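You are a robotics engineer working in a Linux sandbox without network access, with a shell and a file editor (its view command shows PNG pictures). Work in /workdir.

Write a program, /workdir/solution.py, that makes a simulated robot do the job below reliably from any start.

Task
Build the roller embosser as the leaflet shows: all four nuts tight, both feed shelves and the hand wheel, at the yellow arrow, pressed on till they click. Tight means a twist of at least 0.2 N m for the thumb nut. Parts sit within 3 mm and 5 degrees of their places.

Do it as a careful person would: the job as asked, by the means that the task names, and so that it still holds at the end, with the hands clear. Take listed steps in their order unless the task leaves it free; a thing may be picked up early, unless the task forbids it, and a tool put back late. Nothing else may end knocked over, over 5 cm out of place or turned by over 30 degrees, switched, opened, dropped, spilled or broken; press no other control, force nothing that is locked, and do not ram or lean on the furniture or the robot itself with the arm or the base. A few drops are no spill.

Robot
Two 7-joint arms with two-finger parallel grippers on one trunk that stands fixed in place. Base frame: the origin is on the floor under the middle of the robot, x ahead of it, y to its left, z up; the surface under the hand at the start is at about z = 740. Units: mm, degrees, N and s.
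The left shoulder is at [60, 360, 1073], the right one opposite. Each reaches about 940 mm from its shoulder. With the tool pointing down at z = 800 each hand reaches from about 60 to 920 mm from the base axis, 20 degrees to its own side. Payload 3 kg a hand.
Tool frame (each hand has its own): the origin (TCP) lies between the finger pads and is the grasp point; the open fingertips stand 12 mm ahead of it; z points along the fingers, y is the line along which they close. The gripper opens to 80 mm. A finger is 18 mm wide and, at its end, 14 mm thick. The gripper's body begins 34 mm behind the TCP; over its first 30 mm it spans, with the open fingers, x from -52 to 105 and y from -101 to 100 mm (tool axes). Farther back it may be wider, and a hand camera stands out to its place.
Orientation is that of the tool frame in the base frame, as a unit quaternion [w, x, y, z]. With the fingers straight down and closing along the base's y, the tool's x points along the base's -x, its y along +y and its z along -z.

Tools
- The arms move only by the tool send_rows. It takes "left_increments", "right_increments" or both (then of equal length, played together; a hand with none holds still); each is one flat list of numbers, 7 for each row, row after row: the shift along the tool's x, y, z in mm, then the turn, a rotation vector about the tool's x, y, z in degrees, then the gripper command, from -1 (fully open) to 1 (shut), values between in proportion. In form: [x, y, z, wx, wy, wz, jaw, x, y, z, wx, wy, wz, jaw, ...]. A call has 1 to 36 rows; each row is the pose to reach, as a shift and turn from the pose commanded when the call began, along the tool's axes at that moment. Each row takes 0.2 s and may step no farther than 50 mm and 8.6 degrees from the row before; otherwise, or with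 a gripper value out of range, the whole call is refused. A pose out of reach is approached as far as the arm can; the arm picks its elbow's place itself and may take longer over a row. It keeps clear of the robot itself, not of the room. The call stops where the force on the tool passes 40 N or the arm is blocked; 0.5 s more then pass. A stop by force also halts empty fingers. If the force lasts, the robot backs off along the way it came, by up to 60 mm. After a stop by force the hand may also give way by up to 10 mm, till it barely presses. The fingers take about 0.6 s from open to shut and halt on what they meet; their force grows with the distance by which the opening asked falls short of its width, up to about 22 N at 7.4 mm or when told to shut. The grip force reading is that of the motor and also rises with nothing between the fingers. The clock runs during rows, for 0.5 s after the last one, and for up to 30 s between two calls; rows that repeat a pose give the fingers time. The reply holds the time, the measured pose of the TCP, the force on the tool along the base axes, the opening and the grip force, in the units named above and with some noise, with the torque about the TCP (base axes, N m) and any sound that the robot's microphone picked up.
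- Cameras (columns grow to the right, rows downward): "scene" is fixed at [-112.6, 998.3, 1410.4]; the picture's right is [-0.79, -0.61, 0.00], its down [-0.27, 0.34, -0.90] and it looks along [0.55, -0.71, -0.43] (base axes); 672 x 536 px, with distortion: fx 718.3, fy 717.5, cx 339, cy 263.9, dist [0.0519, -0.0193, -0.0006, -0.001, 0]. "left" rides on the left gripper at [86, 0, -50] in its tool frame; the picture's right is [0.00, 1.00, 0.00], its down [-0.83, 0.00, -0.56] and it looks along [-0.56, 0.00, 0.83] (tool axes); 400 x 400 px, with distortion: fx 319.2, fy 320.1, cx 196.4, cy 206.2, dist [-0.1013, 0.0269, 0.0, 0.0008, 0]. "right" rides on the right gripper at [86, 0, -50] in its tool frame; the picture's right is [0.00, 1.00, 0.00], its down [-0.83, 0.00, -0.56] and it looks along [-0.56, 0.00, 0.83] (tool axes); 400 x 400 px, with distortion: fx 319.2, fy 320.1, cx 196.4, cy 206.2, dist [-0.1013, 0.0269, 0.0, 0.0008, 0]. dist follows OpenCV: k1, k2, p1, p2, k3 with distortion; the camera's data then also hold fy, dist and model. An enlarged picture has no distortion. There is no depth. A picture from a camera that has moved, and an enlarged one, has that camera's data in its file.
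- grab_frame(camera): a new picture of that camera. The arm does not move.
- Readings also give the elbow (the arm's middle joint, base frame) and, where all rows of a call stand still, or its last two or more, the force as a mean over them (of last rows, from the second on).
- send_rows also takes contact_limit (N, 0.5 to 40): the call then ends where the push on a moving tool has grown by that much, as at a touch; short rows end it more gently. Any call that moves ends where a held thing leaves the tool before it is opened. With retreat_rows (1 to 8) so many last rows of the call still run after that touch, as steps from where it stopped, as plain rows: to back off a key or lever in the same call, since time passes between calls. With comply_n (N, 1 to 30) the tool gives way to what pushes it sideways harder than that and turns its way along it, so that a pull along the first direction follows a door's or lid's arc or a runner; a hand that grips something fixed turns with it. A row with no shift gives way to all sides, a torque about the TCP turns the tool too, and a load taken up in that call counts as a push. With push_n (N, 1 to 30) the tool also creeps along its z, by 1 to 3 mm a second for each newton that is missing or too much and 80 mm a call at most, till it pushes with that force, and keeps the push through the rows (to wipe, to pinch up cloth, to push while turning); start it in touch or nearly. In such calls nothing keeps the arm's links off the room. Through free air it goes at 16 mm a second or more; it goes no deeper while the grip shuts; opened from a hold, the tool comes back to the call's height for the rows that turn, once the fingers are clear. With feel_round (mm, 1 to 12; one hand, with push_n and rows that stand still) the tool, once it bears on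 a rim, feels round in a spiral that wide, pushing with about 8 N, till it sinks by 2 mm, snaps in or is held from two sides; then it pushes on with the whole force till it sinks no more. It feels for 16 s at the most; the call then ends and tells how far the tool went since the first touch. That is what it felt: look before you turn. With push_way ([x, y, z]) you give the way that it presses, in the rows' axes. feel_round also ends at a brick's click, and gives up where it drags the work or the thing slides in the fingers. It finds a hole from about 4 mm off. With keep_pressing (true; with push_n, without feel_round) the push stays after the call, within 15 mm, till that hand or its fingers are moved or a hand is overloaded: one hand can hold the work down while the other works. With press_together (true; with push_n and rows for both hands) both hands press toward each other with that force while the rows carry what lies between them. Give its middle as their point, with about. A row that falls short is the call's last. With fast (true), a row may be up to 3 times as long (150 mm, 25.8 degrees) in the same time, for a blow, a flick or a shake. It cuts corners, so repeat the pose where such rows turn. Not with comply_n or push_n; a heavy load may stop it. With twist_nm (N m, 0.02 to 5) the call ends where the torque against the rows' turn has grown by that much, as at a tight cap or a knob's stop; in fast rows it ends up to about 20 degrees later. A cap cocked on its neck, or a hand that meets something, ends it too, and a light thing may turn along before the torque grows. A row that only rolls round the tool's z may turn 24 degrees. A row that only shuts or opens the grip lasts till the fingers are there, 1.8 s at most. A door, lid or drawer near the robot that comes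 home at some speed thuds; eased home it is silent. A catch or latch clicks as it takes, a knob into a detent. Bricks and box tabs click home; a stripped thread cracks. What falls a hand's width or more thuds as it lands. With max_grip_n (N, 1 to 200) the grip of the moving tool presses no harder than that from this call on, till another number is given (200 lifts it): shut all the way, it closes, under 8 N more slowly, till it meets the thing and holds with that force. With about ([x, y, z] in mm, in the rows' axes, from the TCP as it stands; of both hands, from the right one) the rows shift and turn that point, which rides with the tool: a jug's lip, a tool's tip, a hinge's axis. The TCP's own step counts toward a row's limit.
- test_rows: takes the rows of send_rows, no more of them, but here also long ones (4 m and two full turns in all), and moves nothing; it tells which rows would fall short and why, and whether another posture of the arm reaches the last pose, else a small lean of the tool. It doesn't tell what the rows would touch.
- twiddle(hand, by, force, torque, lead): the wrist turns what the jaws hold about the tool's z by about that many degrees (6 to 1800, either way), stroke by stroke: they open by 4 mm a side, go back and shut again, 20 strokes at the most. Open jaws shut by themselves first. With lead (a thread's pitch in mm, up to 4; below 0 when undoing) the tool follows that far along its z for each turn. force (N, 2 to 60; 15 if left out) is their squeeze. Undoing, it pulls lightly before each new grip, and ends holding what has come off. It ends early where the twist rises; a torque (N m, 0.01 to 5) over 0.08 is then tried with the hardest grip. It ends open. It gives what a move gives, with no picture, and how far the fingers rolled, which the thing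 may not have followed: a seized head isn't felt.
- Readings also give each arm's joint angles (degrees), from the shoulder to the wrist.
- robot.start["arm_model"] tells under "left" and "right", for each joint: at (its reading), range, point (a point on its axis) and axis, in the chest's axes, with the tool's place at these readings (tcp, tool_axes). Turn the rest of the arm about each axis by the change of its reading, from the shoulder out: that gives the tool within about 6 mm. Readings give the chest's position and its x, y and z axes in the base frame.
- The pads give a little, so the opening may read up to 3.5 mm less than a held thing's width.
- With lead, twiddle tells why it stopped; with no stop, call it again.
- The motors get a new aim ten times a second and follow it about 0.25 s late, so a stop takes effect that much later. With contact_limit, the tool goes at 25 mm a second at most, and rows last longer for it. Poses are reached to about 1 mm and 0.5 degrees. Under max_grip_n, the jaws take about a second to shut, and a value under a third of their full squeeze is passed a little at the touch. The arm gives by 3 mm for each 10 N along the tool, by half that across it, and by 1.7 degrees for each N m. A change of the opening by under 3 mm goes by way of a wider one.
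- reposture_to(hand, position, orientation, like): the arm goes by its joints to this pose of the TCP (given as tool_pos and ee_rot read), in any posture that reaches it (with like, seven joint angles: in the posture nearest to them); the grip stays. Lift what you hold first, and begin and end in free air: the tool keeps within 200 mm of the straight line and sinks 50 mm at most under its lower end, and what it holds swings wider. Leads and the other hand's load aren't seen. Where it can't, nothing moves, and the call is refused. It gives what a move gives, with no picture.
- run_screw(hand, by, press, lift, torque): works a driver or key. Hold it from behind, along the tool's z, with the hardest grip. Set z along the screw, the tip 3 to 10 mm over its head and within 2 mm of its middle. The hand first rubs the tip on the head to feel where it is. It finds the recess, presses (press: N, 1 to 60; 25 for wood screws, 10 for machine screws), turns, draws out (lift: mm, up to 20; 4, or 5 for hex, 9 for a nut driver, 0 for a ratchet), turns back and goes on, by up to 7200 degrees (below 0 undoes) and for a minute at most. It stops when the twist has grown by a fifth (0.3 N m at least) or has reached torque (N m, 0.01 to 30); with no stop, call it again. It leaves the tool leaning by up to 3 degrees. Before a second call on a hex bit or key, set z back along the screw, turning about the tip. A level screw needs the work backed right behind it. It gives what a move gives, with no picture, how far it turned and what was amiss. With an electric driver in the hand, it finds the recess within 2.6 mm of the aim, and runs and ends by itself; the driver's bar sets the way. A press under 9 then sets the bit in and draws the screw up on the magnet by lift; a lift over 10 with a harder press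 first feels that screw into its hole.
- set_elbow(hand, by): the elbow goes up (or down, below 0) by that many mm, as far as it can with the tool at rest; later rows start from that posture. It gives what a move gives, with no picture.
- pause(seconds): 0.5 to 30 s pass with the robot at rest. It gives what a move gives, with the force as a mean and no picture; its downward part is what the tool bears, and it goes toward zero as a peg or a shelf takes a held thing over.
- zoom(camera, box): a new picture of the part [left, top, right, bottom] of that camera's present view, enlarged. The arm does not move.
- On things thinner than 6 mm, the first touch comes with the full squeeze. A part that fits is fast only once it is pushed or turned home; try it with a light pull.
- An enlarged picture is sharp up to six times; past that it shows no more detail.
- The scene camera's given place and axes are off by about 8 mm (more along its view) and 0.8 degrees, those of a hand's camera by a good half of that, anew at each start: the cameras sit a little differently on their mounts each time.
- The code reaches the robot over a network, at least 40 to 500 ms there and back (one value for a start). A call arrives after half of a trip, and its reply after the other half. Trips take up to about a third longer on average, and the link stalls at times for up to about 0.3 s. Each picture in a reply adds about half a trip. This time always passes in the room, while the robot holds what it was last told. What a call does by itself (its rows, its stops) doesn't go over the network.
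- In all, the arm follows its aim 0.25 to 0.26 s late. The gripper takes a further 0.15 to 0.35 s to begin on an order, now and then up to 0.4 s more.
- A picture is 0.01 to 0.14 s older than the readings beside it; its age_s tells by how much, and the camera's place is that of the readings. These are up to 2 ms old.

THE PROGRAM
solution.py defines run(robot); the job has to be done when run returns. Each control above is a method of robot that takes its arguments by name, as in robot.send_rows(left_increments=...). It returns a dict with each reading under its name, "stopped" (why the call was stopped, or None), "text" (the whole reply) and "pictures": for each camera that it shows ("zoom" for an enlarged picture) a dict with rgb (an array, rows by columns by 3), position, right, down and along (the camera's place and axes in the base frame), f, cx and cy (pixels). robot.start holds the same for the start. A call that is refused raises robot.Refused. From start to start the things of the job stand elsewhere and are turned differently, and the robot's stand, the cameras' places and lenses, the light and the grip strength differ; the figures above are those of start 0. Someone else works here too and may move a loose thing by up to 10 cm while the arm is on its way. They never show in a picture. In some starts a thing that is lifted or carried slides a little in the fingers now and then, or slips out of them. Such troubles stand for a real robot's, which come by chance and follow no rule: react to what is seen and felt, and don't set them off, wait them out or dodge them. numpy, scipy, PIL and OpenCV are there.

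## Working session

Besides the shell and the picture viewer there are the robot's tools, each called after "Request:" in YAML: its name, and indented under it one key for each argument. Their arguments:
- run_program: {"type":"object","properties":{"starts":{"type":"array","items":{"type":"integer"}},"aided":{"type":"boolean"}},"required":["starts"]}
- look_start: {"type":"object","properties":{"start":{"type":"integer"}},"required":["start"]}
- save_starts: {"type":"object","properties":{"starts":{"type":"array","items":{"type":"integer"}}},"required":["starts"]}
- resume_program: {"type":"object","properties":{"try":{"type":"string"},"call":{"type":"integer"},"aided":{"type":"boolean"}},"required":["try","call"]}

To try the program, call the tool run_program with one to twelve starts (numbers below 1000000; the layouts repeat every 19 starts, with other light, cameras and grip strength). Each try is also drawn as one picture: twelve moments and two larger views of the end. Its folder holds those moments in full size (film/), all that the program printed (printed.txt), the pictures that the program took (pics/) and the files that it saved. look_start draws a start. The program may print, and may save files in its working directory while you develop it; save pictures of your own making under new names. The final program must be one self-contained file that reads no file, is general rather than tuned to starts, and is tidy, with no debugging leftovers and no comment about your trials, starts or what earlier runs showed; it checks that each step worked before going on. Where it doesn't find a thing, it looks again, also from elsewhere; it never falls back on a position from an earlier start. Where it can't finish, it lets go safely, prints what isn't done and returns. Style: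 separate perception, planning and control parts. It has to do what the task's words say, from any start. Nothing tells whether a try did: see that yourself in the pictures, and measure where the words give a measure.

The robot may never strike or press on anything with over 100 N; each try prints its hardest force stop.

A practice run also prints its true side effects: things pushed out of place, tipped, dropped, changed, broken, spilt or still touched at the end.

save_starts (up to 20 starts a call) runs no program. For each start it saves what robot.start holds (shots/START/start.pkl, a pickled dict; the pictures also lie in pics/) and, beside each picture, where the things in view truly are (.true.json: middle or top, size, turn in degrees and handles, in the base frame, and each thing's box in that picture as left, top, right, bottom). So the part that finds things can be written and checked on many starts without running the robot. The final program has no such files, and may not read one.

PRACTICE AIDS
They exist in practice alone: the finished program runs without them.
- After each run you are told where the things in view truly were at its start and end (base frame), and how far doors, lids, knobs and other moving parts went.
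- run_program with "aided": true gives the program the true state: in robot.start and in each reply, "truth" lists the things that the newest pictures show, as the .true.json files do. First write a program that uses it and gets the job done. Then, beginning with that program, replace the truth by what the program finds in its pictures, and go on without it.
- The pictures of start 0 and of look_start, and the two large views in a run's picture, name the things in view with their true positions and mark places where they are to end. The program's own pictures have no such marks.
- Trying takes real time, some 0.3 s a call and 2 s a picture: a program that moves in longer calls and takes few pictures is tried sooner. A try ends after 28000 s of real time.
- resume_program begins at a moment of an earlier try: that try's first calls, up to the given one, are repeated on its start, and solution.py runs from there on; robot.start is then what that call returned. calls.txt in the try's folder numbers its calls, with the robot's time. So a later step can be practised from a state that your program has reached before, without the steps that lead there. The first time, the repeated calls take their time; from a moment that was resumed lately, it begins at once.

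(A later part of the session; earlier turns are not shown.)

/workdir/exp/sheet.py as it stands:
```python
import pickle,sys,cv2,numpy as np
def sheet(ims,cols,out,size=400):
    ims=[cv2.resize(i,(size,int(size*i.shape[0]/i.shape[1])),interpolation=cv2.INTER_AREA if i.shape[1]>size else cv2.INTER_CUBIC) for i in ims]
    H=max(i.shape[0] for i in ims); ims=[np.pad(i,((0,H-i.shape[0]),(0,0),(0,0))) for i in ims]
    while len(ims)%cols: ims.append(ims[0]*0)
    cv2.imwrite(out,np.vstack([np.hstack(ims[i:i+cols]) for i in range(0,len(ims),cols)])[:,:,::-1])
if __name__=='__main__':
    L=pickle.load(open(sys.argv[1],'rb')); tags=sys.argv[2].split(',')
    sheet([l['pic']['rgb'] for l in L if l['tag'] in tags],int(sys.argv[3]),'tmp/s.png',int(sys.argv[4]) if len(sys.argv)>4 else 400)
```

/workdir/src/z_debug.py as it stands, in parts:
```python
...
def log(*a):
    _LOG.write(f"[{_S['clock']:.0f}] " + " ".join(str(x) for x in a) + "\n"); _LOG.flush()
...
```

```bash
cd /workdir; cat src/f_control.py src/z_debug.py exp/rec.py
```

```text
from e_planning import *  # module

# ======================================================================
# Control: one arm's moves, touches and pictures
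# ======================================================================


class Setback(Exception):
    """A step did not work, but it can be tried again."""


class Dropped(Setback):
    """The part has left the fingers."""


class Unfinished(Exception):
    """The job can't go on."""


class Arm:
    """Keeps track of the pose last commanded (aim) beside the pose measured (tool)."""

    ROWS = 21
    REST_POSTURE = [-24, -25, 0, 140, 0, 65, -24]

    def __init__(self, robot, side):
        self.robot, self.side = robot, side
        self.reach = Reach(1 if side == "left" else -1)
        self.camera = Camera()
        self.clicks = 0
        self.opening = 80.0
        self.parked = False
        self._read(robot.start)
        self.aim = self.tool

    def _read(self, reply):
        w, x, y, z = reply[self.side + "_ee_rot"]
        self.tool = pose(reply[self.side + "_tool_pos"], Rotation.from_quat([x, y, z, w]).as_matrix())
        self.force = np.array(reply[self.side + "_wrist_force"], float)
        self.width = reply[self.side + "_width"]
        self.stopped, self.text = reply.get("stopped"), reply.get("text", "")
        self.clicks += bool(re.search(r"heard:.*(snap|click)", self.text))

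    def _rows(self, poses):
        numbers, last = [], ORIGIN
        for T in inverse(self.aim) @ np.array(poses):
            short = rotvec(T[:3, :3])
            last = min(short, short - 360 * unit(short), key=lambda v: np.linalg.norm(v - last))
            numbers += [*T[:3, 3], *last, 1 - self.opening / 40]
        return {self.side + "_increments": [float(v) for v in numbers]}

    def _send(self, poses, **options):
        self.parked = False
        self._read(self.robot.send_rows(**self._rows(poses), **options))
        gave_way = self.stopped or "comply_n" in options or "push_n" in options
        self.aim = self.tool if gave_way else poses[-1]
        if self.stopped and "left the tool" in self.stopped:
            self.opening = min(80.0, self.width + 24)
            self._read(self.robot.send_rows(**self._rows([self.aim] * 3)))
            raise Dropped("it slipped out of the fingers")

    def go(self, *goals, stride=45, rest=0, **options):
        """Moves through the goals. Tells whether a touch or a block stopped it."""
        way = self.reach.steps([self.aim, *goals], stride)
        way += way[-1:] * rest
        for first in range(0, len(way), self.ROWS):
            self._send(way[first:first + self.ROWS], **options)
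            if self.stopped:
                return True
            distance, degrees = gap(self.aim, self.tool)
            if distance > 25 or degrees > 10:
                self.settle()
                raise Setback("the arm fell short of its way")
        return False

    def move(self, *goals, **options):
        """A move that is meant to meet nothing."""
        if self.go(*goals, **options):
            raise Setback("the hand met something on its way")

    def settle(self):
        """Waits till the tool is still, and brings the aim into line with where that is."""
        for _ in range(4):
            before = self.tool
            self._send([self.aim])
            if gap(before, self.tool)[0] < 0.3:
                break
        distance, degrees = gap(self.aim, self.tool)
        self.aim = between(self.aim, self.tool, 0.3 if distance < 1.5 and degrees < 1.2 else 1.0)

    def arrive(self, *goals, within=1.5, **options):
        """Moves through the goals and comes to rest at the last one."""
        for way in (goals, goals[-1:], goals[-1:]):
            self.move(*way, rest=2, **options)
            self.settle()
            distance, degrees = gap(self.tool, goals[-1])
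            if distance < within and degrees < within:
                return
        if distance > within + 3 or degrees > within + 2:
            raise Setback("the arm can't reach its place")

    def can_follow(self, poses):
        way = self.reach.steps([self.aim, *poses], 400, 50)
        try:
            return "fall short" not in self.robot.test_rows(**self._rows(way))["text"]
        except self.robot.Refused:
            return False

    def grip(self, opening):
        self.opening = float(opening)
        self._send([self.aim])

    def push(self, way, distance, force, stride=2.0, **options):
        """Goes along a direction till the push has grown by force. Tells whether it has."""
        return self.go(shifted(self.aim, way * distance), stride=stride, contact_limit=float(force), **options)

    def feel(self, way, force, radius):
        """Feels round for a hole while pushing along a direction."""
        self._send([self.aim] * 36, push_n=force, feel_round=radius, push_way=(way @ self.aim[:3, :3]).tolist())

    def twiddle(self, degrees, torque):
        """Turns what is between the fingers, stroke by stroke. Tells whether the torque was reached."""
        lead = float(np.sign(degrees)) * 2
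        self._read(self.robot.twiddle(hand=self.side, by=degrees, force=20, torque=torque, lead=lead))
        self.aim, self.opening = self.tool, max(self.width, 39.0)
        if self.stopped and "torque asked" not in self.stopped:
            raise Setback(self.stopped)
        return bool(self.stopped)

    def look(self, target=None, size=None):
        """A picture from the hand's camera; with a size in mm, enlarged to that much round a target."""
        if size is None:
            data = self.robot.grab_frame(camera=self.side)["pictures"][self.side]
        else:
            x, y, depth = apply(inverse(self.tool @ MOUNT @ self.camera.error), target)
            lens = self.robot.start["pictures"][self.side]
            half = min(lens["f"] * size / depth / 2, 195)
            u, v = np.clip(np.array([x, y]) * lens["f"] / depth + (lens["cx"], lens["cy"]), half, 399 - half)
            corners = [int(c) for c in (u - half, v - half, u + half, v + half)]
            data = self.robot.zoom(camera=self.side, box=corners)["pictures"]["zoom"]
        return Picture(data, self.camera, self.width)

    def park(self):
        """Goes up and out to its own side, and there takes a posture with the elbow up."""
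        if self.parked:
            return
        place = pose((400, 600 * self.reach.sign, 1080), DOWN)
        high = aloft(self.aim)
        try:
            self.go(high)
            self.go(raised(high, max(0, 980 - high[2, 3])), place)
        except Setback:
            pass
        self._read(self.robot.reposture_to(hand=self.side, position=place[:3, 3].tolist(),
                                           orientation=[0, 0, 1, 0], like=self.REST_POSTURE))
        self.aim = self.tool
        self.settle()
        self.parked = True


# ---------------- debugging harness (not part of the final program) ----------------
import pickle, time, traceback, builtins
_LOG, _REC, _S = open("log.txt", "w"), open("rec.pkl", "wb"), dict(clock=0, n=0, truth=[], t0=time.time(), out=[])
def log(*a):
    _LOG.write(f"[{_S['clock']:.0f}] " + " ".join(str(x) for x in a) + "\n"); _LOG.flush()
def print(*a):
    log("PRINT", *a); s = " ".join(map(str, a))
    if not s.endswith(": fitted"): _S["out"].append(f"{_S['clock']:.0f} {s}"[:150])
def rec(tag, **k):
    pickle.dump(dict(tag=tag, clock=_S["clock"], **k), _REC); _REC.flush()
def r1(x): return np.round(np.asarray(x, float), 1).tolist()
def show(T): return f"{r1(T[:3,3])} y{heading(T[:3,0]):.1f} t{angle(T[:3,2],EZ):.1f}"
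def dif(A, B, frame=np.eye(4)):
    x = offset(A, B); return f"{r1(x[:3] @ frame[:3,:3])}{r1(np.degrees(x[3:] @ frame[:3,:3]))}"
KN = {'embosser': 'base', 'black': 'black', 'white': 'white', 'red': 'red', 'grey': 'grey', 'pink': 'pink', 'cream': 'shelf', 'bridge': 'bridge', 'thumb': 'nut', 'hand': 'wheel'}
def tru(kind, p):
    c = [t for t in _S["truth"] if (KN.get(t["name"].split()[0]) == kind or kind in t["name"]) and "centre" in t]
    if not c: return ""
    t = min(c, key=lambda t: np.linalg.norm(np.array(t["centre"]) - p)); return f"TRUE{t['centre']} y{t.get('yaw')} t{t.get('tilt')}"
def ids(ps): return [p.n for p in ps]
def things(ts): return [(t.kind, t.place, t.score) for t in ts]
class _Robot:
    def __init__(s, r): s._r, s.start, s.Refused = r, r.start, r.Refused
    def __getattr__(s, name):
        def call(**k):
            try: r = getattr(s._r, name)(**k)
            except s.Refused as e: log("REFUSED", name, str(e)[:300]); raise
            _S["clock"] = r.get("clock", _S["clock"])
            if name in ("grab_frame", "zoom"): _S["truth"] = r.get("truth", []); _S["n"] += 1; return r
            h = k.get("hand") or ("left" if "left_increments" in k else "right")
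            if name == "test_rows":
                if "fall short" in r["text"]: log("  test", h, r["text"].replace("\n", " ")[22:140])
                return r
            o = {a: (round(b, 1) if isinstance(b, float) else b) for a, b in k.items() if "incr" not in a and a not in ("hand", "position", "orientation", "like", "push_way")}
            rows = k.get(h + "_increments", [])
            extra = " | ".join(l for l in r["text"].split("\n") if not l.startswith(("left", "right", "chest", "clock", "stop")))
            log("   ", name[:4], h[0], len(rows) // 7, o or "", r[h + "_tool_pos"], "F", r[h + "_wrist_force"], "w", r[h + "_width"], "j", [int(j) for j in r[h + "_joint angles"]] if len(rows) != 7 else "", "STOP " + re.sub(r"stopped in | \(\w+ hand\)|; the commanded pose.*|the force on the tool | by as much as was asked", "", r["stopped"])[:130] if r.get("stopped") else "", extra[-120:])
            return r
        return call
_pinit = Picture.__init__
def _pi(s, data, camera, opening):
    _pinit(s, data, camera, opening); s.n = _S["n"]
    rec("pic", n=s.n, meta={k: v for k, v in data.items() if k != "rgb"}, opening=opening, cam=id(camera), error=camera.error, cast=camera.cast, truth=_S["truth"])
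Picture.__init__ = _pi
def wrap(owner, name, after):
    f = owner[name] if isinstance(owner, dict) else getattr(owner, name)
    def g(*a, **k):
        t = time.time(); pre = getattr(a[0], "base", None); r = f(*a, **k); _S["dt"], _S["pre"] = round(time.time() - t), pre
        try: after(r, *a, **k)
        except Exception: log(traceback.format_exc())
        return r
    owner.__setitem__(name, g) if isinstance(owner, dict) else setattr(owner, name, g)
_G = globals()
def _cal(r, sightings, base):
    cams = list(dict.fromkeys(p.camera for p, _ in sightings))
    log("CAL", len(sightings), show(r[0]), round(r[1], 2), tru("base", r[0][:3, 3]), [dif(np.eye(4), c.error) for c in cams]); rec("cal", base=r[0], cams={id(c): (c.error, c.cast) for c in cams}, pics=ids(p for p, _ in sightings))
wrap(_G, "calibrate", _cal)
def _find(r, wanted, pictures, low, high, others, *a, **k):
    log("FIND", f"{_S['dt']}s", wanted, ids(pictures), "; ".join(f"{t.kind} {t.score:.2f} {t.middle.round().astype(int).tolist()} t{angle(t.place[:3,2],EZ):.0f}" for t in r)); rec("find", wanted=wanted, pics=ids(pictures), low=low, high=high, others=things(others), found=things(r))
wrap(_G, "find", _find)
def _again(r, thing, pictures, others):
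    log("AGAIN", thing.kind, f"{_S['dt']}s", ids(pictures), r and f"{r.score:.2f} {show(r.place)} d{dif(thing.place, r.place)}", tru(thing.kind, thing.middle)); rec("again", kind=thing.kind, old=thing.place, place=r and r.place, score=r and r.score, pics=ids(pictures), others=things(others))
wrap(_G, "find_again", _again)
def _conf(r, thing, pictures, latest, others):
    log("CONF", latest.n, None if r is None else dif(thing.place, r), tru(thing.kind, thing.middle)); rec("conf", kind=thing.kind, old=thing.place, place=r, pics=[latest.n], others=things(others))
wrap(_G, "confirmed", _conf)
def _held(r, kind, expected, tool, picture):
    log("HELD", kind, picture.n, round(r[1], 2), dif(expected, r[0], tool), show(r[0]), tru(kind, r[0][:3, 3])); rec("held", kind=kind, old=expected, place=r[0], score=r[1], tool=tool, pics=[picture.n], others=[])
wrap(_G, "held_pose", _held)
def _track(r, scene, pictures, held=()):
    others = scene.machine()[1:] + list(held) + scene.loose
    log("BASE", ids(pictures), r, round(quality(SHAPES["base"], scene.base, pictures, solids_of(others)), 2), dif(_S["pre"], scene.base), show(scene.base), tru("base", scene.base[:3, 3])); rec("base", kind="base", place=scene.base, old=_S["pre"], pics=ids(pictures), others=things(others))
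wrap(Scene, "track_base", _track)
def _seat(r, scene, kind, seat, pictures):
    log("SEAT", kind, ids(pictures), round(r.score, 2), dif(scene.base @ seat, r.place, scene.base), show(r.place), tru(kind, r.middle)); rec("seat", kind=kind, place=r.place, old=scene.base @ seat, score=r.score, pics=ids(pictures), others=things(scene.things()))
wrap(_G, "part_at_seat", _seat)
def _work(r, b, plans):
    log("PLAN", f"{_S['dt']}s", r and f"{r.thing.kind} arm{r.reach.sign} w{r.width}/{r.opening} lean {lean_of(r.start @ r.grasp):.0f}>{lean_of(r.end @ r.grasp):.0f} to {show(r.end)} grasp{r1(r.grasp[:3,3])}")
    if r is None: rec("noplan", base=b.scene.base, fitted=b.scene.fitted, furniture=things(b.scene.furniture), loose=things(b.scene.loose), cradles=things(b.scene.cradles))
wrap(Builder, "workable", _work)
_run = run
def run(robot):
    try: _run(_Robot(robot))
    except Exception: _S["out"].append(traceback.format_exc()[-900:]); log(traceback.format_exc())
    builtins.print("\n".join(_S["out"][-8:]), f"| {_S['clock']:.0f}s sim, {time.time() - _S['t0']:.0f}s real, {_S['n']} pics")
import sys,pickle,glob,re,functools; sys.path.insert(0,'/workdir/src'); sys.path.insert(0,'/workdir/exp')
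from g_job import *
from sheet import sheet
from PIL import Image
class Run:
    def __init__(s,name):
        s.dir=glob.glob(f'/workdir/runs/{name}')[0]; s.R=[]
        with open(s.dir+'/rec.pkl','rb') as f:
            while True:
                try: s.R.append(pickle.load(f))
                except Exception: break
        s.files=sorted((f for f in glob.glob(s.dir+'/pics/*.png') if not f.split('/')[-1].startswith('000_')),key=lambda f:int(f.split('/')[-1].split('_')[0]))
        s.meta={r['n']:r for r in s.R if r['tag']=='pic'}; s.cams={}
        for r in s.tag('cal')[-1:]:
            for k,(e,c) in r['cams'].items(): s.cams[k]=Camera(); s.cams[k].error,s.cams[k].cast=e,c
    def tag(s,*t): return [r for r in s.R if r['tag'] in t]
    @functools.cache
    def pic(s,n):
        m=s.meta[n]; p=Picture(dict(m['meta'],rgb=np.array(Image.open(s.files[n-1]).convert('RGB'))),s.cams.get(m['cam'],Camera()),m['opening']); p.n=n; p.truth=m['truth']; return p
    def pics(s,r): return [s.pic(n) for n in r['pics']]
def T(l): return [Thing(*x) for x in l]
def crop(p,th,size=130,out=330,blinds=(),text='',dots=True):
    u,d=p.project(th.middle[None]); u=u[0]; r=size/2*p.focal[0]/d[0]; z=out/2/r
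    M=np.array([[z,0,out/2-z*u[0]],[0,z,out/2-z*u[1]]]); im=cv2.warpAffine(p.rgb,M,(out,out),flags=cv2.INTER_CUBIC); im=np.clip(im*(170/max(60,np.percentile(im,90))),0,255).astype(np.uint8)
    m=Match(p,th.shape,th.place,.6,blinds)
    if m.count and dots:
        for q,w in zip(p.project(apply(th.place,m.local))[0],m.agreement()): cv2.circle(im,tuple(int(round(x*8)) for x in M@np.r_[q,1]),7,(0,255,0) if w>.4 else (255,0,0),-1,cv2.LINE_AA,3)
    cv2.putText(im,f'{text}#{p.n} {th.kind} {th.score:.2f} {angle(th.place[:3,2],EZ):.0f}',(3,14),0,.5,(255,255,0),1); return im
def scene_of(run):
    sc=Scene(); sc.base=run.tag('cal')[-1]['base']; f=run.tag('find'); sc.furniture=T(f[0]['found']); sc.loose=T(f[1]['found']); sc.cradles=[t for t in sc.loose if t.kind in('grey','pink','wheel')]; return sc
```

```bash
cd /workdir; cat src/g_job.py
```

```text
from f_control import *  # module

# ======================================================================
# The job
# ======================================================================

NAMES = {"black": "black foot block", "grey": "grey roller", "white": "white bearing block",
         "pink": "pink roller", "shelf": "feed shelf", "red": "red pressure block",
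         "bridge": "bridge plate", "nut": "thumb nut", "wheel": "hand wheel"}
TABLE = ((230, -560), (950, 560))
SURVEY = {"left": [(400, 380), (640, 400), (800, 270), (720, 60), (420, 110)],
          "right": [(400, -430), (420, -170), (640, -170), (800, -200), (680, -440)]}
ATTEMPTS = 12
# Closer than this over its seat, a part is on its posts or in its notches or slots.
ENGAGED = {"black": 99, "white": 63, "red": 33, "grey": 3, "pink": 3, "shelf": 5.5, "bridge": 21, "nut": 12}
THREAD_LENGTH, THREAD_PITCH, NUT_TORQUE = 8.2, 1.25, 0.35


class Hands:
    """Both arms, of which one works at a time while the other is parked."""

    def __init__(self, robot, scene):
        self.arms = [Arm(robot, "left"), Arm(robot, "right")]
        self.reaches = [arm.reach for arm in self.arms]
        self.scene = scene

    def of(self, reach):
        return self.arms[self.reaches.index(reach)]

    def use(self, arm):
        for other in self.arms:
            if other is not arm:
                other.park()
        return arm

    def park(self):
        for arm in self.arms:
            arm.park()

    def way(self, arm, goal, load=None):
        way = route(arm.reach, arm.aim, goal, self.scene.things(), load)
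        if way is None:
            raise Setback("there is no free way")
        return way

    def handiest(self, target, distance):
        """The arm that sees a point most easily."""
        def effort(arm):
            options = viewpoints(arm.reach, target, distance, 0, None, self.scene.things())
            return next(options, (np.inf,))[0] + 0.5 * arm.parked - arm.reach.sign * target[1] / 200

        return self.use(min(self.arms, key=effort))

    def views(self, arm, target, distance, count=1, tilt=0, yaw=None, size=None):
        """Pictures of a point from different sides, as many of them as can be had."""
        pictures = []
        for tool in spread_views(arm.reach, target, distance, tilt, yaw, self.scene.things()):
            way = route(arm.reach, arm.aim, tool, self.scene.things())
            if way is not None and arm.can_follow(way):
                arm.opening = 80.0
                arm.arrive(*way, within=8)
                pictures.append(arm.look(target, size))
            if len(pictures) == count:
                break
        return pictures


class Lookout:
    """Keeps the scene up to date by looking."""

    def __init__(self, hands, scene):
        self.hands, self.scene = hands, scene
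        self.surveys = 0
        self.mistakes = []

    def survey(self):
        """Pictures of the whole table, each time from somewhat other places."""
        turned, shift = (0, 50, -50)[self.surveys % 3], (0, 60, -40, 110)[self.surveys % 4]
        self.surveys += 1
        pictures = []
        for arm in self.hands.arms:
            self.hands.use(arm)
            for x, y in SURVEY[arm.side]:
                target = np.array([x, y + shift * arm.reach.sign, TABLE_Z])
                pictures += self.hands.views(arm, target, 430, tilt=20, yaw=turned)
        return pictures

    def get_bearings(self):
        """Finds the base, calibrates the cameras on it, and finds everything else."""
        for _ in range(3):
            pictures = self.survey()
            for arm in self.hands.arms:
                arm.camera.balance([p for p in pictures if p.camera is arm.camera])
            if self.calibrate_on_base(pictures):
                break
        else:
            raise Unfinished("the base was not found")
        self.scene.furniture = find({"leaflet": 1, "board": 2}, pictures, *TABLE, self.scene.things())
        self.take_stock(pictures)
        self.scene.cradles = [t for t in self.scene.loose if t.kind in ("grey", "pink", "wheel")]

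    def calibrate_on_base(self, pictures):
        seen = [(p, sight_base(p, (300, -350), (750, 300))) for p in pictures]
        seen = [rated("base", T, [p], ()) for p, T in seen if T is not None]
        if not seen:
            return False
        sightings, pictures, middle = [], [], max(seen, key=lambda t: t.evidence).middle
        for arm in self.hands.arms[::-1]:
            self.hands.use(arm)
            far = self.hands.views(arm, middle + 40 * EZ, 300, count=4, tilt=5)
            seen = [(p, T) for p, T in ((p, sight_base(p, middle - 45, middle + 45)) for p in far) if T is not None]
            if len(seen) < 2:
                return False
            sightings += seen
            pictures += far + self.hands.views(arm, middle + 70 * EZ, 170, count=3)
        base = calibrate(sightings, levelled(sightings[0][1]))[0]
        fits = [(p, *fit(SHAPES["base"], base, [p], stiffness(2, 0.5))) for p in pictures]
        sightings = [(p, T) for p, T, score in fits if score > 0.5]
        if len({p.camera for p, _ in sightings}) < 2:
            return False
        self.scene.base, score = calibrate(sightings, levelled(base))
        return score > 0.5

    def relocate_base(self, arm):
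        middle = self.scene.base[:3, 3]
        for distance in (260, 400):
            if self.scene.locate_base(self.hands.views(arm, middle + 30 * EZ, distance, count=2)):
                return
        raise Setback("the base doesn't show where it was")

    def take_stock(self, pictures):
        self.scene.loose = []
        self.scene.loose = find(self.scene.wanted(), pictures, *TABLE, self.scene.things(),
                                mistakes=self.mistakes)

    def seek(self, kind, point):
        """Looks round a point for a part that was last seen or lost there."""
        point = np.array([*point[:2], TABLE_Z])
        pictures = self.hands.views(self.hands.handiest(point, 380), point, 380, count=3, tilt=12)
        near_machine = np.linalg.norm(point - self.scene.base[:3, 3]) < 220
        found = find({kind: 1}, pictures, point - 190, point + 190, self.scene.things(),
                     100 if near_machine else 40, self.mistakes)
        self.scene.loose += found

    def choose(self, kind):
        """The loose part of a kind that promises least trouble."""
        for _ in range(3):
            known = [t for t in self.scene.loose if t.kind == kind]
            if known:
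                return min(known, key=lambda t: t.troubles + angle(t.place[:3, 2], EZ) / 60 - t.score)
            self.take_stock(self.survey())
        raise Unfinished(f"no further {NAMES[kind]} was found")

    def inspect(self, thing):
        """Looks at a loose part from close by. Gives it as it is now, and the pictures."""
        scene, middle = self.scene, thing.middle
        arm = self.hands.handiest(middle, 230)
        pictures = self.hands.views(arm, middle, 230, count=2, size=125 if thing.kind == "nut" else None)
        scene.loose.remove(thing)
        found = find_again(thing, pictures, scene.things())
        if found is None or found.score < CONVINCING:
            self.mistakes += [thing] * (thing.score < CONVINCING)
            self.seek(thing.kind, middle)
            raise Setback("it is not where it was seen")
        found.troubles = thing.troubles
        scene.loose.append(found)
        scene.refresh(pictures, found)
        return found, pictures

    def fitted_part(self, arm, kind, seat):
        """Looks at a seat, from more sides if need be. Gives the part as found on or above it, or None."""
        scene, target = self.scene, apply(self.scene.base, seat[:3, 3])
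        pictures = [] if arm.parked else [arm.look()]
        for more in (0, 2) if pictures else (2,):
            pictures += self.hands.views(arm, target, 190, count=more) if more else []
            if not scene.track_base(pictures, [Thing(kind, scene.base @ seat)]) and more:
                scene.locate_base(pictures)
            part = part_at_seat(scene, kind, seat, pictures)
            if part.score > CONVINCING + 0.05 and is_seated(part, scene.base @ seat):
                break
        return part if part.score > CONVINCING - 0.07 else None


class Builder:
    """Takes the steps of the leaflet in their order."""

    def __init__(self, robot):
        self.robot = robot
        self.scene = Scene()
        self.hands = Hands(robot, self.scene)
        self.lookout = Lookout(self.hands, self.scene)

    def build(self):
        self.hands.park()
        self.persist("finding the kit", self.lookout.get_bearings)
        for kind, count in KIT.items():
            for _ in range(count):
                self.persist(NAMES[kind], self.fit_next, kind)
                print(f"{NAMES[kind]}: fitted")
            if kind == "nut":
                for seat in SEATS["nut"]:
                    self.persist(NAMES[kind], self.retighten, pose(seat))
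        self.hands.park()

    def persist(self, what, step, *arguments):
        for _ in range(ATTEMPTS):
            try:
                return step(*arguments)
            except (Setback, self.robot.Refused) as setback:
                print(f"{what}: {setback}")
                self.hands.park()
        raise Unfinished(f"{what}: it did not work in {ATTEMPTS} attempts")

    def fit_next(self, kind):
        self.hands.park()
        thing = self.lookout.choose(kind)
        for _ in range(4):
            thing.troubles += 1
            thing, pictures = self.lookout.inspect(thing)
            plan = self.workable(fittings(self.scene, thing, self.hands.reaches))
            if plan is not None:
                return self.fit(plan, pictures)
            plan = self.workable(stagings(self.scene, thing, self.hands.reaches))
            if plan is not None:
                print(f"{NAMES[kind]}: setting it down elsewhere for a better grip")
                thing = self.set_aside(plan, pictures)
            else:
                self.make_room(thing)
            self.hands.park()
        raise Setback("no grip for fitting it was found")

    def workable(self, plans):
        """The first of the plans that its arm can follow."""
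        for plan in itertools.islice(plans, 30):
            arm = self.hands.use(self.hands.of(plan.reach))
            way = plan.way(arm.aim, self.scene.things())
            if way is not None and arm.can_follow(way):
                return plan
        return None

    def make_room(self, thing):
        """Moves a loose neighbour out of the way."""
        for other in self.scene.neighbours(thing, 140):
            if next(stagings(self.scene, other, self.hands.reaches), None) is not None:
                other, pictures = self.lookout.inspect(other)
                plan = self.workable(stagings(self.scene, other, self.hands.reaches))
                if plan is not None:
                    print(f"{NAMES[thing.kind]}: moving a {NAMES[other.kind]} out of its way")
                    return self.set_aside(plan, pictures)
        raise Setback("the fingers can't get at it")

    # ---- Taking and setting down ----

    def take(self, plan, pictures):
        """Grips and lifts a part. Gives the arm that holds it."""
        arm, thing = self.hands.of(plan.reach), plan.thing
        before = backed(plan.start @ plan.grasp, STANDOFF)
        arm.opening = plan.opening
        arm.move(*self.hands.way(arm, before))
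        arm.arrive(before, stride=15, contact_limit=10)
        place = confirmed(thing, pictures, arm.look(), self.scene.things(without=thing))
        if place is None:
            raise Setback("it has been moved")
        plan.start = place @ inverse(thing.place) @ plan.start
        take = plan.start @ plan.grasp
        arm.move(backed(take, STANDOFF))
        if arm.go(take, stride=10, rest=1, contact_limit=6):
            short = gap(arm.tool, take)[0]
            arm.go(backed(arm.aim, 1.0 if short < 4 else STANDOFF - short))
            if short >= 4:
                raise Setback("the fingers met something")
        arm.grip(0)
        if not plan.holds(arm.width):
            arm.grip(plan.opening)
            arm.go(backed(take, STANDOFF))
            raise Setback("the fingers didn't get hold of it")
        if arm.push(EZ, 12, 14, stride=4):
            arm.grip(plan.opening)
            raise Setback("it is stuck")
        self.scene.loose.remove(thing)
        return arm

    def set_down(self, arm, plan, place):
        """Lowers the held part to a pose till it touches, and lets go."""
        tool = place @ plan.grasp
        arm.arrive(*self.hands.way(arm, tool, plan.load), raised(tool, 30))
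        arm.push(-EZ, 33, 3, stride=3)
        arm.grip(min(80, plan.width + 9))
        arm.go(backed(arm.aim, STANDOFF))
        thing = Thing(plan.thing.kind, place, troubles=plan.thing.troubles)
        self.scene.loose.append(thing)
        return thing

    @contextlib.contextmanager
    def carrying(self, arm, plan):
        """Whatever goes wrong meanwhile, the part is put back, or looked for if it fell."""
        try:
            try:
                yield
            except (Setback, self.robot.Refused):
                if arm.opening == 0:
                    self.set_down(arm, plan, plan.start)
                raise
        except Dropped:
            where = arm.tool[:3, 3]
            arm.park()
            self.lookout.seek(plan.thing.kind, where)
            raise

    def set_aside(self, plan, pictures):
        arm = self.take(plan, pictures)
        with self.carrying(arm, plan):
            return self.set_down(arm, plan, plan.end)

    # ---- Fitting ----

    def fit(self, plan, pictures):
        kind, scene = plan.thing.kind, self.scene
        seat = inverse(scene.base) @ plan.end
        arm = self.take(plan, pictures)
        clicks = arm.clicks
        with self.carrying(arm, plan):
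            if kind == "wheel":
                self.slide_on_wheel(arm, plan, seat)
            else:
                self.insert(arm, plan, seat)
        if kind == "nut":
            with contextlib.suppress(Setback):
                self.run_down(arm, seat)
        arm.grip(min(80, plan.width + 10))
        arm.arrive(aloft(raised(arm.aim, 20)), within=3)
        if kind == "shelf":
            self.press_shelf(arm, seat, clicks)
        elif kind == "wheel" and arm.clicks == clicks:
            self.press_wheel(seat)
        part = self.lookout.fitted_part(arm, kind, seat)
        if part is None:
            self.lookout.seek(kind, apply(scene.base, seat[:3, 3]))
            raise Setback("it doesn't show in its place")
        if not is_seated(part, scene.base @ seat, slack=3.0 * (arm.clicks > clicks)):
            scene.loose.append(part)
            raise Setback("it doesn't sit in its place")
        scene.fitted.append((kind, inverse(scene.base) @ part.place))

    def line_up(self, arm, plan, place):
        """Brings the held part to a pose in the base's frame, by what the camera shows of both.
        Gives the part's pose in the tool frame."""
        kind, held = plan.load
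        goal = self.scene.base @ place @ inverse(held)
        arm.arrive(*self.hands.way(arm, goal, (kind, held)), goal)
        for _ in range(3):
            picture = arm.look()
            seen, score = held_pose(kind, arm.tool @ held, arm.tool, picture)
            if score > CONVINCING:
                held = inverse(arm.tool) @ seen
            if not self.scene.track_base([picture], [Thing(kind, arm.tool @ held)]):
                self.set_down(arm, plan, plan.start)
                self.lookout.relocate_base(arm)
                raise Setback("the base had to be looked for")
            goal = self.scene.base @ place @ inverse(held)
            distance, degrees = gap(arm.tool, goal)
            if gap(held, plan.load[1])[1] > 25 or not hand_clear([goal], plan.width, self.scene.things()):
                raise Setback("it has slid too far in the fingers")
            arm.arrive(goal)
            if distance < 3 and degrees < 2.5:
                break
        return held

    def insert(self, arm, plan, seat):
        """Lowers the held part onto its posts, or into its notches or slots, as far as the hand can go."""
        kind, scene = plan.thing.kind, self.scene
        for _ in range(3):
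            held = self.line_up(arm, plan, raised(seat, HOVER[kind]))
            seated, above = scene.base @ seat @ inverse(held), arm.aim
            rise = release_height(kind, seated, plan.width + 10, scene.things())
            height, weight = seated[2, 3] + (THREAD_LENGTH - 2 if kind == "nut" else rise - 1), arm.force[2]
            self.lower(arm, height, weight)
            if arm.tool[2, 3] - seated[2, 3] > ENGAGED[kind]:
                arm.feel(-EZ, 8, 4)
                self.lower(arm, height, weight)
            if arm.tool[2, 3] - seated[2, 3] < ENGAGED[kind]:
                return
            arm.go(raised(arm.aim, above[2, 3] - arm.aim[2, 3]), stride=5)
        raise Setback("it doesn't go on")

    @staticmethod
    def lower(arm, height, weight):
        """Goes down gently, giving way sideways, till the tool is at a height or gets no further."""
        stalls = 0
        for _ in range(8):
            before = arm.tool[2, 3]
            if before - height < 0.8 or stalls == 2:
                break
            limit = max(10 - (arm.force[2] - weight), 3)
            arm.push(-EZ, min(before - height, 60), limit, stride=3, comply_n=2)
            stalls = stalls + 1 if before - arm.tool[2, 3] < 0.7 else 0

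    def run_down(self, arm, seat):
        """Screws a nut down till it is tight, and keeps the hand on the post's axis meanwhile."""
        middle = apply(self.scene.base, seat[:3, 3]) + NUT_GRIP * EZ
        for turns in range(12):
            if turns or lean_of(arm.tool) > 2:
                if arm.opening == 0:
                    arm.grip(40)
                rise = max(0.0, THREAD_LENGTH - THREAD_PITCH * turns)
                arm.arrive(pose(middle + rise * EZ, facing(arm.reach.chart(arm.tool)[6])))
            if arm.twiddle(360, NUT_TORQUE):
                return
        raise Setback("it doesn't get tight")

    def retighten(self, seat):
        """Tries a nut's twist once more, now that the others are down too."""
        place = self.scene.base @ seat
        options = nut_grips(self.hands.reaches, place, self.scene.things())
        for reach, tool in itertools.islice(options, 10):
            arm = self.hands.use(self.hands.of(reach))
            way = route(reach, arm.aim, tool, self.scene.things())
            if way is not None and arm.can_follow([*way, tool]):
                arm.opening = 40.0
                arm.arrive(*way)
                arm.arrive(tool, stride=6, contact_limit=8)
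                if not any(arm.twiddle(360, NUT_TORQUE) for _ in range(3)):
                    raise Setback("it doesn't get tight")
                return arm.move(aloft(arm.aim))
        raise Setback("the arms can't reach it")

    def approach(self, arms, point, way):
        """Brings shut fingertips to just short of a point that they are to press along a direction."""
        for reach, tool in itertools.islice(pokes([a.reach for a in arms], point, way, self.scene.things()), 10):
            arm = self.hands.of(reach)
            path = route(reach, arm.aim, tool, self.scene.things())
            if path is not None and arm.can_follow([*path, tool]):
                arm.opening = 0.0
                arm.arrive(*path)
                arm.arrive(tool, stride=10, contact_limit=8)
                return arm
        raise Setback("the fingers can't get there to press")

    def press_shelf(self, arm, seat, clicks):
        for x, force in ((0, 10), (24, 15), (-24, 15), (0, 24)):
            top = apply(self.scene.base, seat[:3, 3] + (x, 4 * np.sign(seat[1, 3]), 20.9))
            self.approach([arm], top, -EZ).push(-EZ, POKE_GAP + 8, force, stride=1.5)
            arm.settle()
            arm.arrive(aloft(arm.aim), within=3)
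            if arm.clicks > clicks:
                arm.grip(80)
                return
        arm.grip(80)

    def slide_on_wheel(self, arm, plan, seat):
        inward = -self.scene.base[:3, 0]
        held = self.line_up(arm, plan, shifted(seat, (24, 0, 40)))
        home = self.scene.base @ seat @ inverse(held)
        arm.arrive(shifted(home, -24 * inward), stride=10)
        clicks = arm.clicks
        arm.push(inward, 30, 5, stride=1.5)
        if (home[:3, 3] - arm.tool[:3, 3]) @ inward > 11:
            arm.feel(inward, 8, 4)
        if (home[:3, 3] - arm.tool[:3, 3]) @ inward > 11:
            arm.go(shifted(home, -24 * inward), stride=5)
            raise Setback("it doesn't go on its stub")
        if arm.clicks == clicks:
            arm.push(inward, 12, max(11 + arm.force @ inward, 2), stride=1.0)
            arm.settle()

    def press_wheel(self, seat):
        """Presses the wheel home while the other hand backs the machine at its far end."""
        self.hands.park()
        base, inward = self.scene.base, -self.scene.base[:3, 0]
        pressing, backing = self.hands.arms[::1 if inward[1] < 0 else -1]
        clicks = pressing.clicks
        self.approach([backing], apply(base, (-90, 0, 66)), -inward).push(-inward, POKE_GAP + 5, 2, stride=1.0)
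        self.approach([pressing], apply(base, seat[:3, 3] + (14, 0, 0)), inward)
        pressing.push(inward, POKE_GAP + 18, 8, stride=1.0)
        for _ in range(5):
            if pressing.clicks == clicks:
                pressing.push(inward, 8, 5, stride=1.0)
                pressing.settle()
        for arm, way in ((pressing, -inward), (backing, inward)):
            arm.go(shifted(arm.aim, 22 * way), stride=4)
        self.hands.park()

    def let_go(self):
        for arm in self.hands.arms:
            with contextlib.suppress(Setback, self.robot.Refused):
                if arm.opening == 0 and arm.width > 2:
                    arm.push(-EZ, arm.tool[2, 3] - TABLE_Z, 4, stride=5)
                    arm.grip(min(80, arm.width + 12))
                arm.park()


def run(robot):
    builder = Builder(robot)
    try:
        builder.build()
        print("The embosser is built.")
    except (Unfinished, Setback, robot.Refused) as reason:
        builder.let_go()
        missing = ", ".join(f"{n} x {NAMES[kind]}" for kind, n in builder.scene.wanted().items())
        print(f"Not finished: {reason}. Still to fit: {missing or 'nothing, but the last checks are open'}.")
```

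```bash
cd /workdir; cat > lg.sh <<'EOF'
#!/bin/bash
# lg.sh RUN [grep pattern] [width]
grep -v '^\[[0-9]*\]     ' runs/$1/log.txt | grep -v '\]   test' | grep -E "${2:-.}" | cut -c1-${3:-200}
EOF
chmod +x lg.sh; ls runs | tail -9; for s in 0 3 4 8 9 10 13 15; do echo "== $s"; ./lg.sh 018_start$s 'PRINT' 110 | head -40 | tr '\n' ';' | sed 's/PRINT //g' | cut -c1-1300; echo; done
```

```text
017_start6
018_start0
018_start10
018_start13
018_start15
018_start3
018_start4
018_start8
018_start9
== 0
[248] black foot block: fitted;[300] black foot block: fitted;[352] grey roller: fitted;[403] white bearing block: fitted;[459] white bearing block: fitted;[513] pink roller: fitted;[590] feed shelf: fitted;[681] feed shelf: fitted;[737] red pressure block: fitted;[791] red pressure block: fitted;[847] bridge plate: the base doesn't show where it was;[897] bridge plate: the base doesn't show where it was;[945] bridge plate: the base doesn't show where it was;[993] bridge plate: the base doesn't show where it was;[1042] bridge plate: the base doesn't show where it was;[1090] bridge plate: the base doesn't show where it was;[1153] bridge plate: it slipped out of the fingers;[1219] bridge plate: the base doesn't show where it was;[1273] bridge plate: the base doesn't show where it was;[1328] bridge plate: the base doesn't show where it was;[1375] bridge plate: the base doesn't show where it was;[1424] bridge plate: the base doesn't show where it was;[1432] Not finished: bridge plate: it did not work in 12 attempts. Still to fit: 1 x bridge plate, 4 x t;

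== 3
[232] black foot block: fitted;[304] black foot block: fitted;[337] grey roller: moving a hand wheel out of its way;[383] grey roller: the fingers can't get at it;[402] grey roller: the fingers can't get at it;[420] grey roller: the fingers can't get at it;[439] grey roller: the fingers can't get at it;[457] grey roller: the fingers can't get at it;[475] grey roller: the fingers can't get at it;[494] grey roller: the fingers can't get at it;[512] grey roller: the fingers can't get at it;[530] grey roller: the fingers can't get at it;[549] grey roller: the fingers can't get at it;[568] grey roller: the fingers can't get at it;[587] grey roller: the fingers can't get at it;[595] Not finished: grey roller: it did not work in 12 attempts. Still to fit: 1 x grey roller, 2 x whit;

== 4
[273] black foot block: it doesn't sit in its place;[361] black foot block: it slipped out of the fingers;[447] black foot block: it doesn't sit in its place;[495] black foot block: it is not where it was seen;[521] black foot block: setting it down elsewhere for a better grip;[623] black foot block: fitted;[663] black foot block: it is not where it was seen;[766] black foot block: setting it down elsewhere for a better grip;[877] black foot block: fitted;[947] grey roller: fitted;[1008] white bearing block: it doesn't sit in its place;[1060] white bearing block: fitted;[1121] white bearing block: fitted;[1170] pink roller: fitted;[1195] feed shelf: it has been moved;[1304] feed shelf: fitted;[1352] feed shelf: it is not where it was seen;[1446] feed shelf: fitted;[1518] red pressure block: fitted;[1570] red pressure block: fitted;[1623] bridge plate: the base doesn't show where it was;[1673] bridge plate: the base doesn't show where it was;[1736] bridge plate: it slipped out of the fingers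;[1807] bridge plate: the base doesn't show where it was;[1857] bridge plate: the base doesn't show where it was;[1909] bridge plate: the base doesn't show where it was;[1960] bridge plate: the base doesn't show where it was;[2011] bridge plate: the base doesn't show where it was;[2062] bridge 

== 8
[228] black foot block: fitted;[288] black foot block: fitted;[342] grey roller: fitted;[395] white bearing block: fitted;[443] white bearing block: fitted;[494] pink roller: fitted;[562] feed shelf: fitted;[633] feed shelf: fitted;[684] red pressure block: fitted;[754] red pressure block: it doesn't sit in its place;[796] red pressure block: fitted;[847] bridge plate: the base doesn't show where it was;[892] bridge plate: the base doesn't show where it was;[938] bridge plate: the base doesn't show where it was;[983] bridge plate: the base doesn't show where it was;[1028] bridge plate: the base doesn't show where it was;[1073] bridge plate: the base doesn't show where it was;[1117] bridge plate: the base doesn't show where it was;[1167] bridge plate: the base doesn't show where it was;[1216] bridge plate: the base doesn't show where it was;[1262] bridge plate: the base doesn't show where it was;[1309] bridge plate: the base doesn't show where it was;[1355] bridge plate: the base doesn't show where it was;[1364] Not finished: bridge plate: it did not work in 12 attempts. Still to fit: 1 x bridge plate, 4 x t;

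== 9
[252] black foot block: it doesn't sit in its place;[324] black foot block: the base had to be looked for;[368] black foot block: setting it down elsewhere for a better grip;[416] black foot block: it slipped out of the fingers;[458] black foot block: setting it down elsewhere for a better grip;[566] black foot block: it doesn't sit in its place;[626] black foot block: fitted;[682] black foot block: fitted;[745] grey roller: fitted;[798] white bearing block: fitted;[831] white bearing block: setting it down elsewhere for a better grip;[877] white bearing block: it slipped out of the fingers;[928] white bearing block: fitted;[996] pink roller: fitted;[1078] feed shelf: fitted;[1166] feed shelf: fitted;[1222] red pressure block: fitted;[1239] red pressure block: setting it down elsewhere for a better grip;[1311] red pressure block: it has been moved;[1347] red pressure block: it is not where it was seen;[1418] red pressure block: it doesn't sit in its place;[1461] red pressure block: fitted;[1508] bridge plate: the base doesn't show where it was;[1556] bridge plate: the base doesn't show where it was;[1604] bridge plate: the base doesn't show where it was;[1650] bridge plate: the base doesn't show where it was;[1700] bridge plate: the base doesn't show where it was;[1746] bridge pl

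== 10
[207] black foot block: setting it down elsewhere for a better grip;[288] black foot block: fitted;[345] black foot block: fitted;[398] grey roller: fitted;[451] white bearing block: fitted;[514] white bearing block: it doesn't sit in its place;[580] white bearing block: fitted;[630] pink roller: fitted;[709] feed shelf: fitted;[807] feed shelf: fitted;[885] red pressure block: fitted;[935] red pressure block: fitted;[986] bridge plate: the base doesn't show where it was;[1039] bridge plate: the base doesn't show where it was;[1092] bridge plate: the base doesn't show where it was;[1139] bridge plate: the base doesn't show where it was;[1186] bridge plate: the base doesn't show where it was;[1235] bridge plate: the base doesn't show where it was;[1283] bridge plate: the base doesn't show where it was;[1330] bridge plate: the base doesn't show where it was;[1381] bridge plate: the base doesn't show where it was;[1429] bridge plate: the base doesn't show where it was;[1476] bridge plate: the base doesn't show where it was;[1522] bridge plate: the base doesn't show where it was;[1529] Not finished: bridge plate: it did not work in 12 attempts. Still to fit: 1 x bridge plate, 4 x t;

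== 13
[250] black foot block: fitted;[321] black foot block: it slipped out of the fingers;[361] black foot block: setting it down elsewhere for a better grip;[460] black foot block: fitted;[519] grey roller: fitted;[575] white bearing block: fitted;[637] white bearing block: fitted;[703] pink roller: fitted;[788] feed shelf: fitted;[883] feed shelf: fitted;[940] red pressure block: fitted;[1003] red pressure block: fitted;[1062] bridge plate: the base doesn't show where it was;[1114] bridge plate: the base doesn't show where it was;[1165] bridge plate: the base doesn't show where it was;[1221] bridge plate: the base doesn't show where it was;[1276] bridge plate: the base doesn't show where it was;[1333] bridge plate: the base doesn't show where it was;[1389] bridge plate: it slipped out of the fingers;[1458] bridge plate: the base doesn't show where it was;[1507] bridge plate: the base doesn't show where it was;[1561] bridge plate: the base doesn't show where it was;[1615] bridge plate: the base doesn't show where it was;[1667] bridge plate: the base doesn't show where it was;[1674] Not finished: bridge plate: it did not work in 12 attempts. Still to fit: 1 x bridge plate, 4 x t;

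== 15
[392] Not finished: the base was not found. Still to fit: 2 x black foot block, 1 x grey roller, 2 x whi;
```

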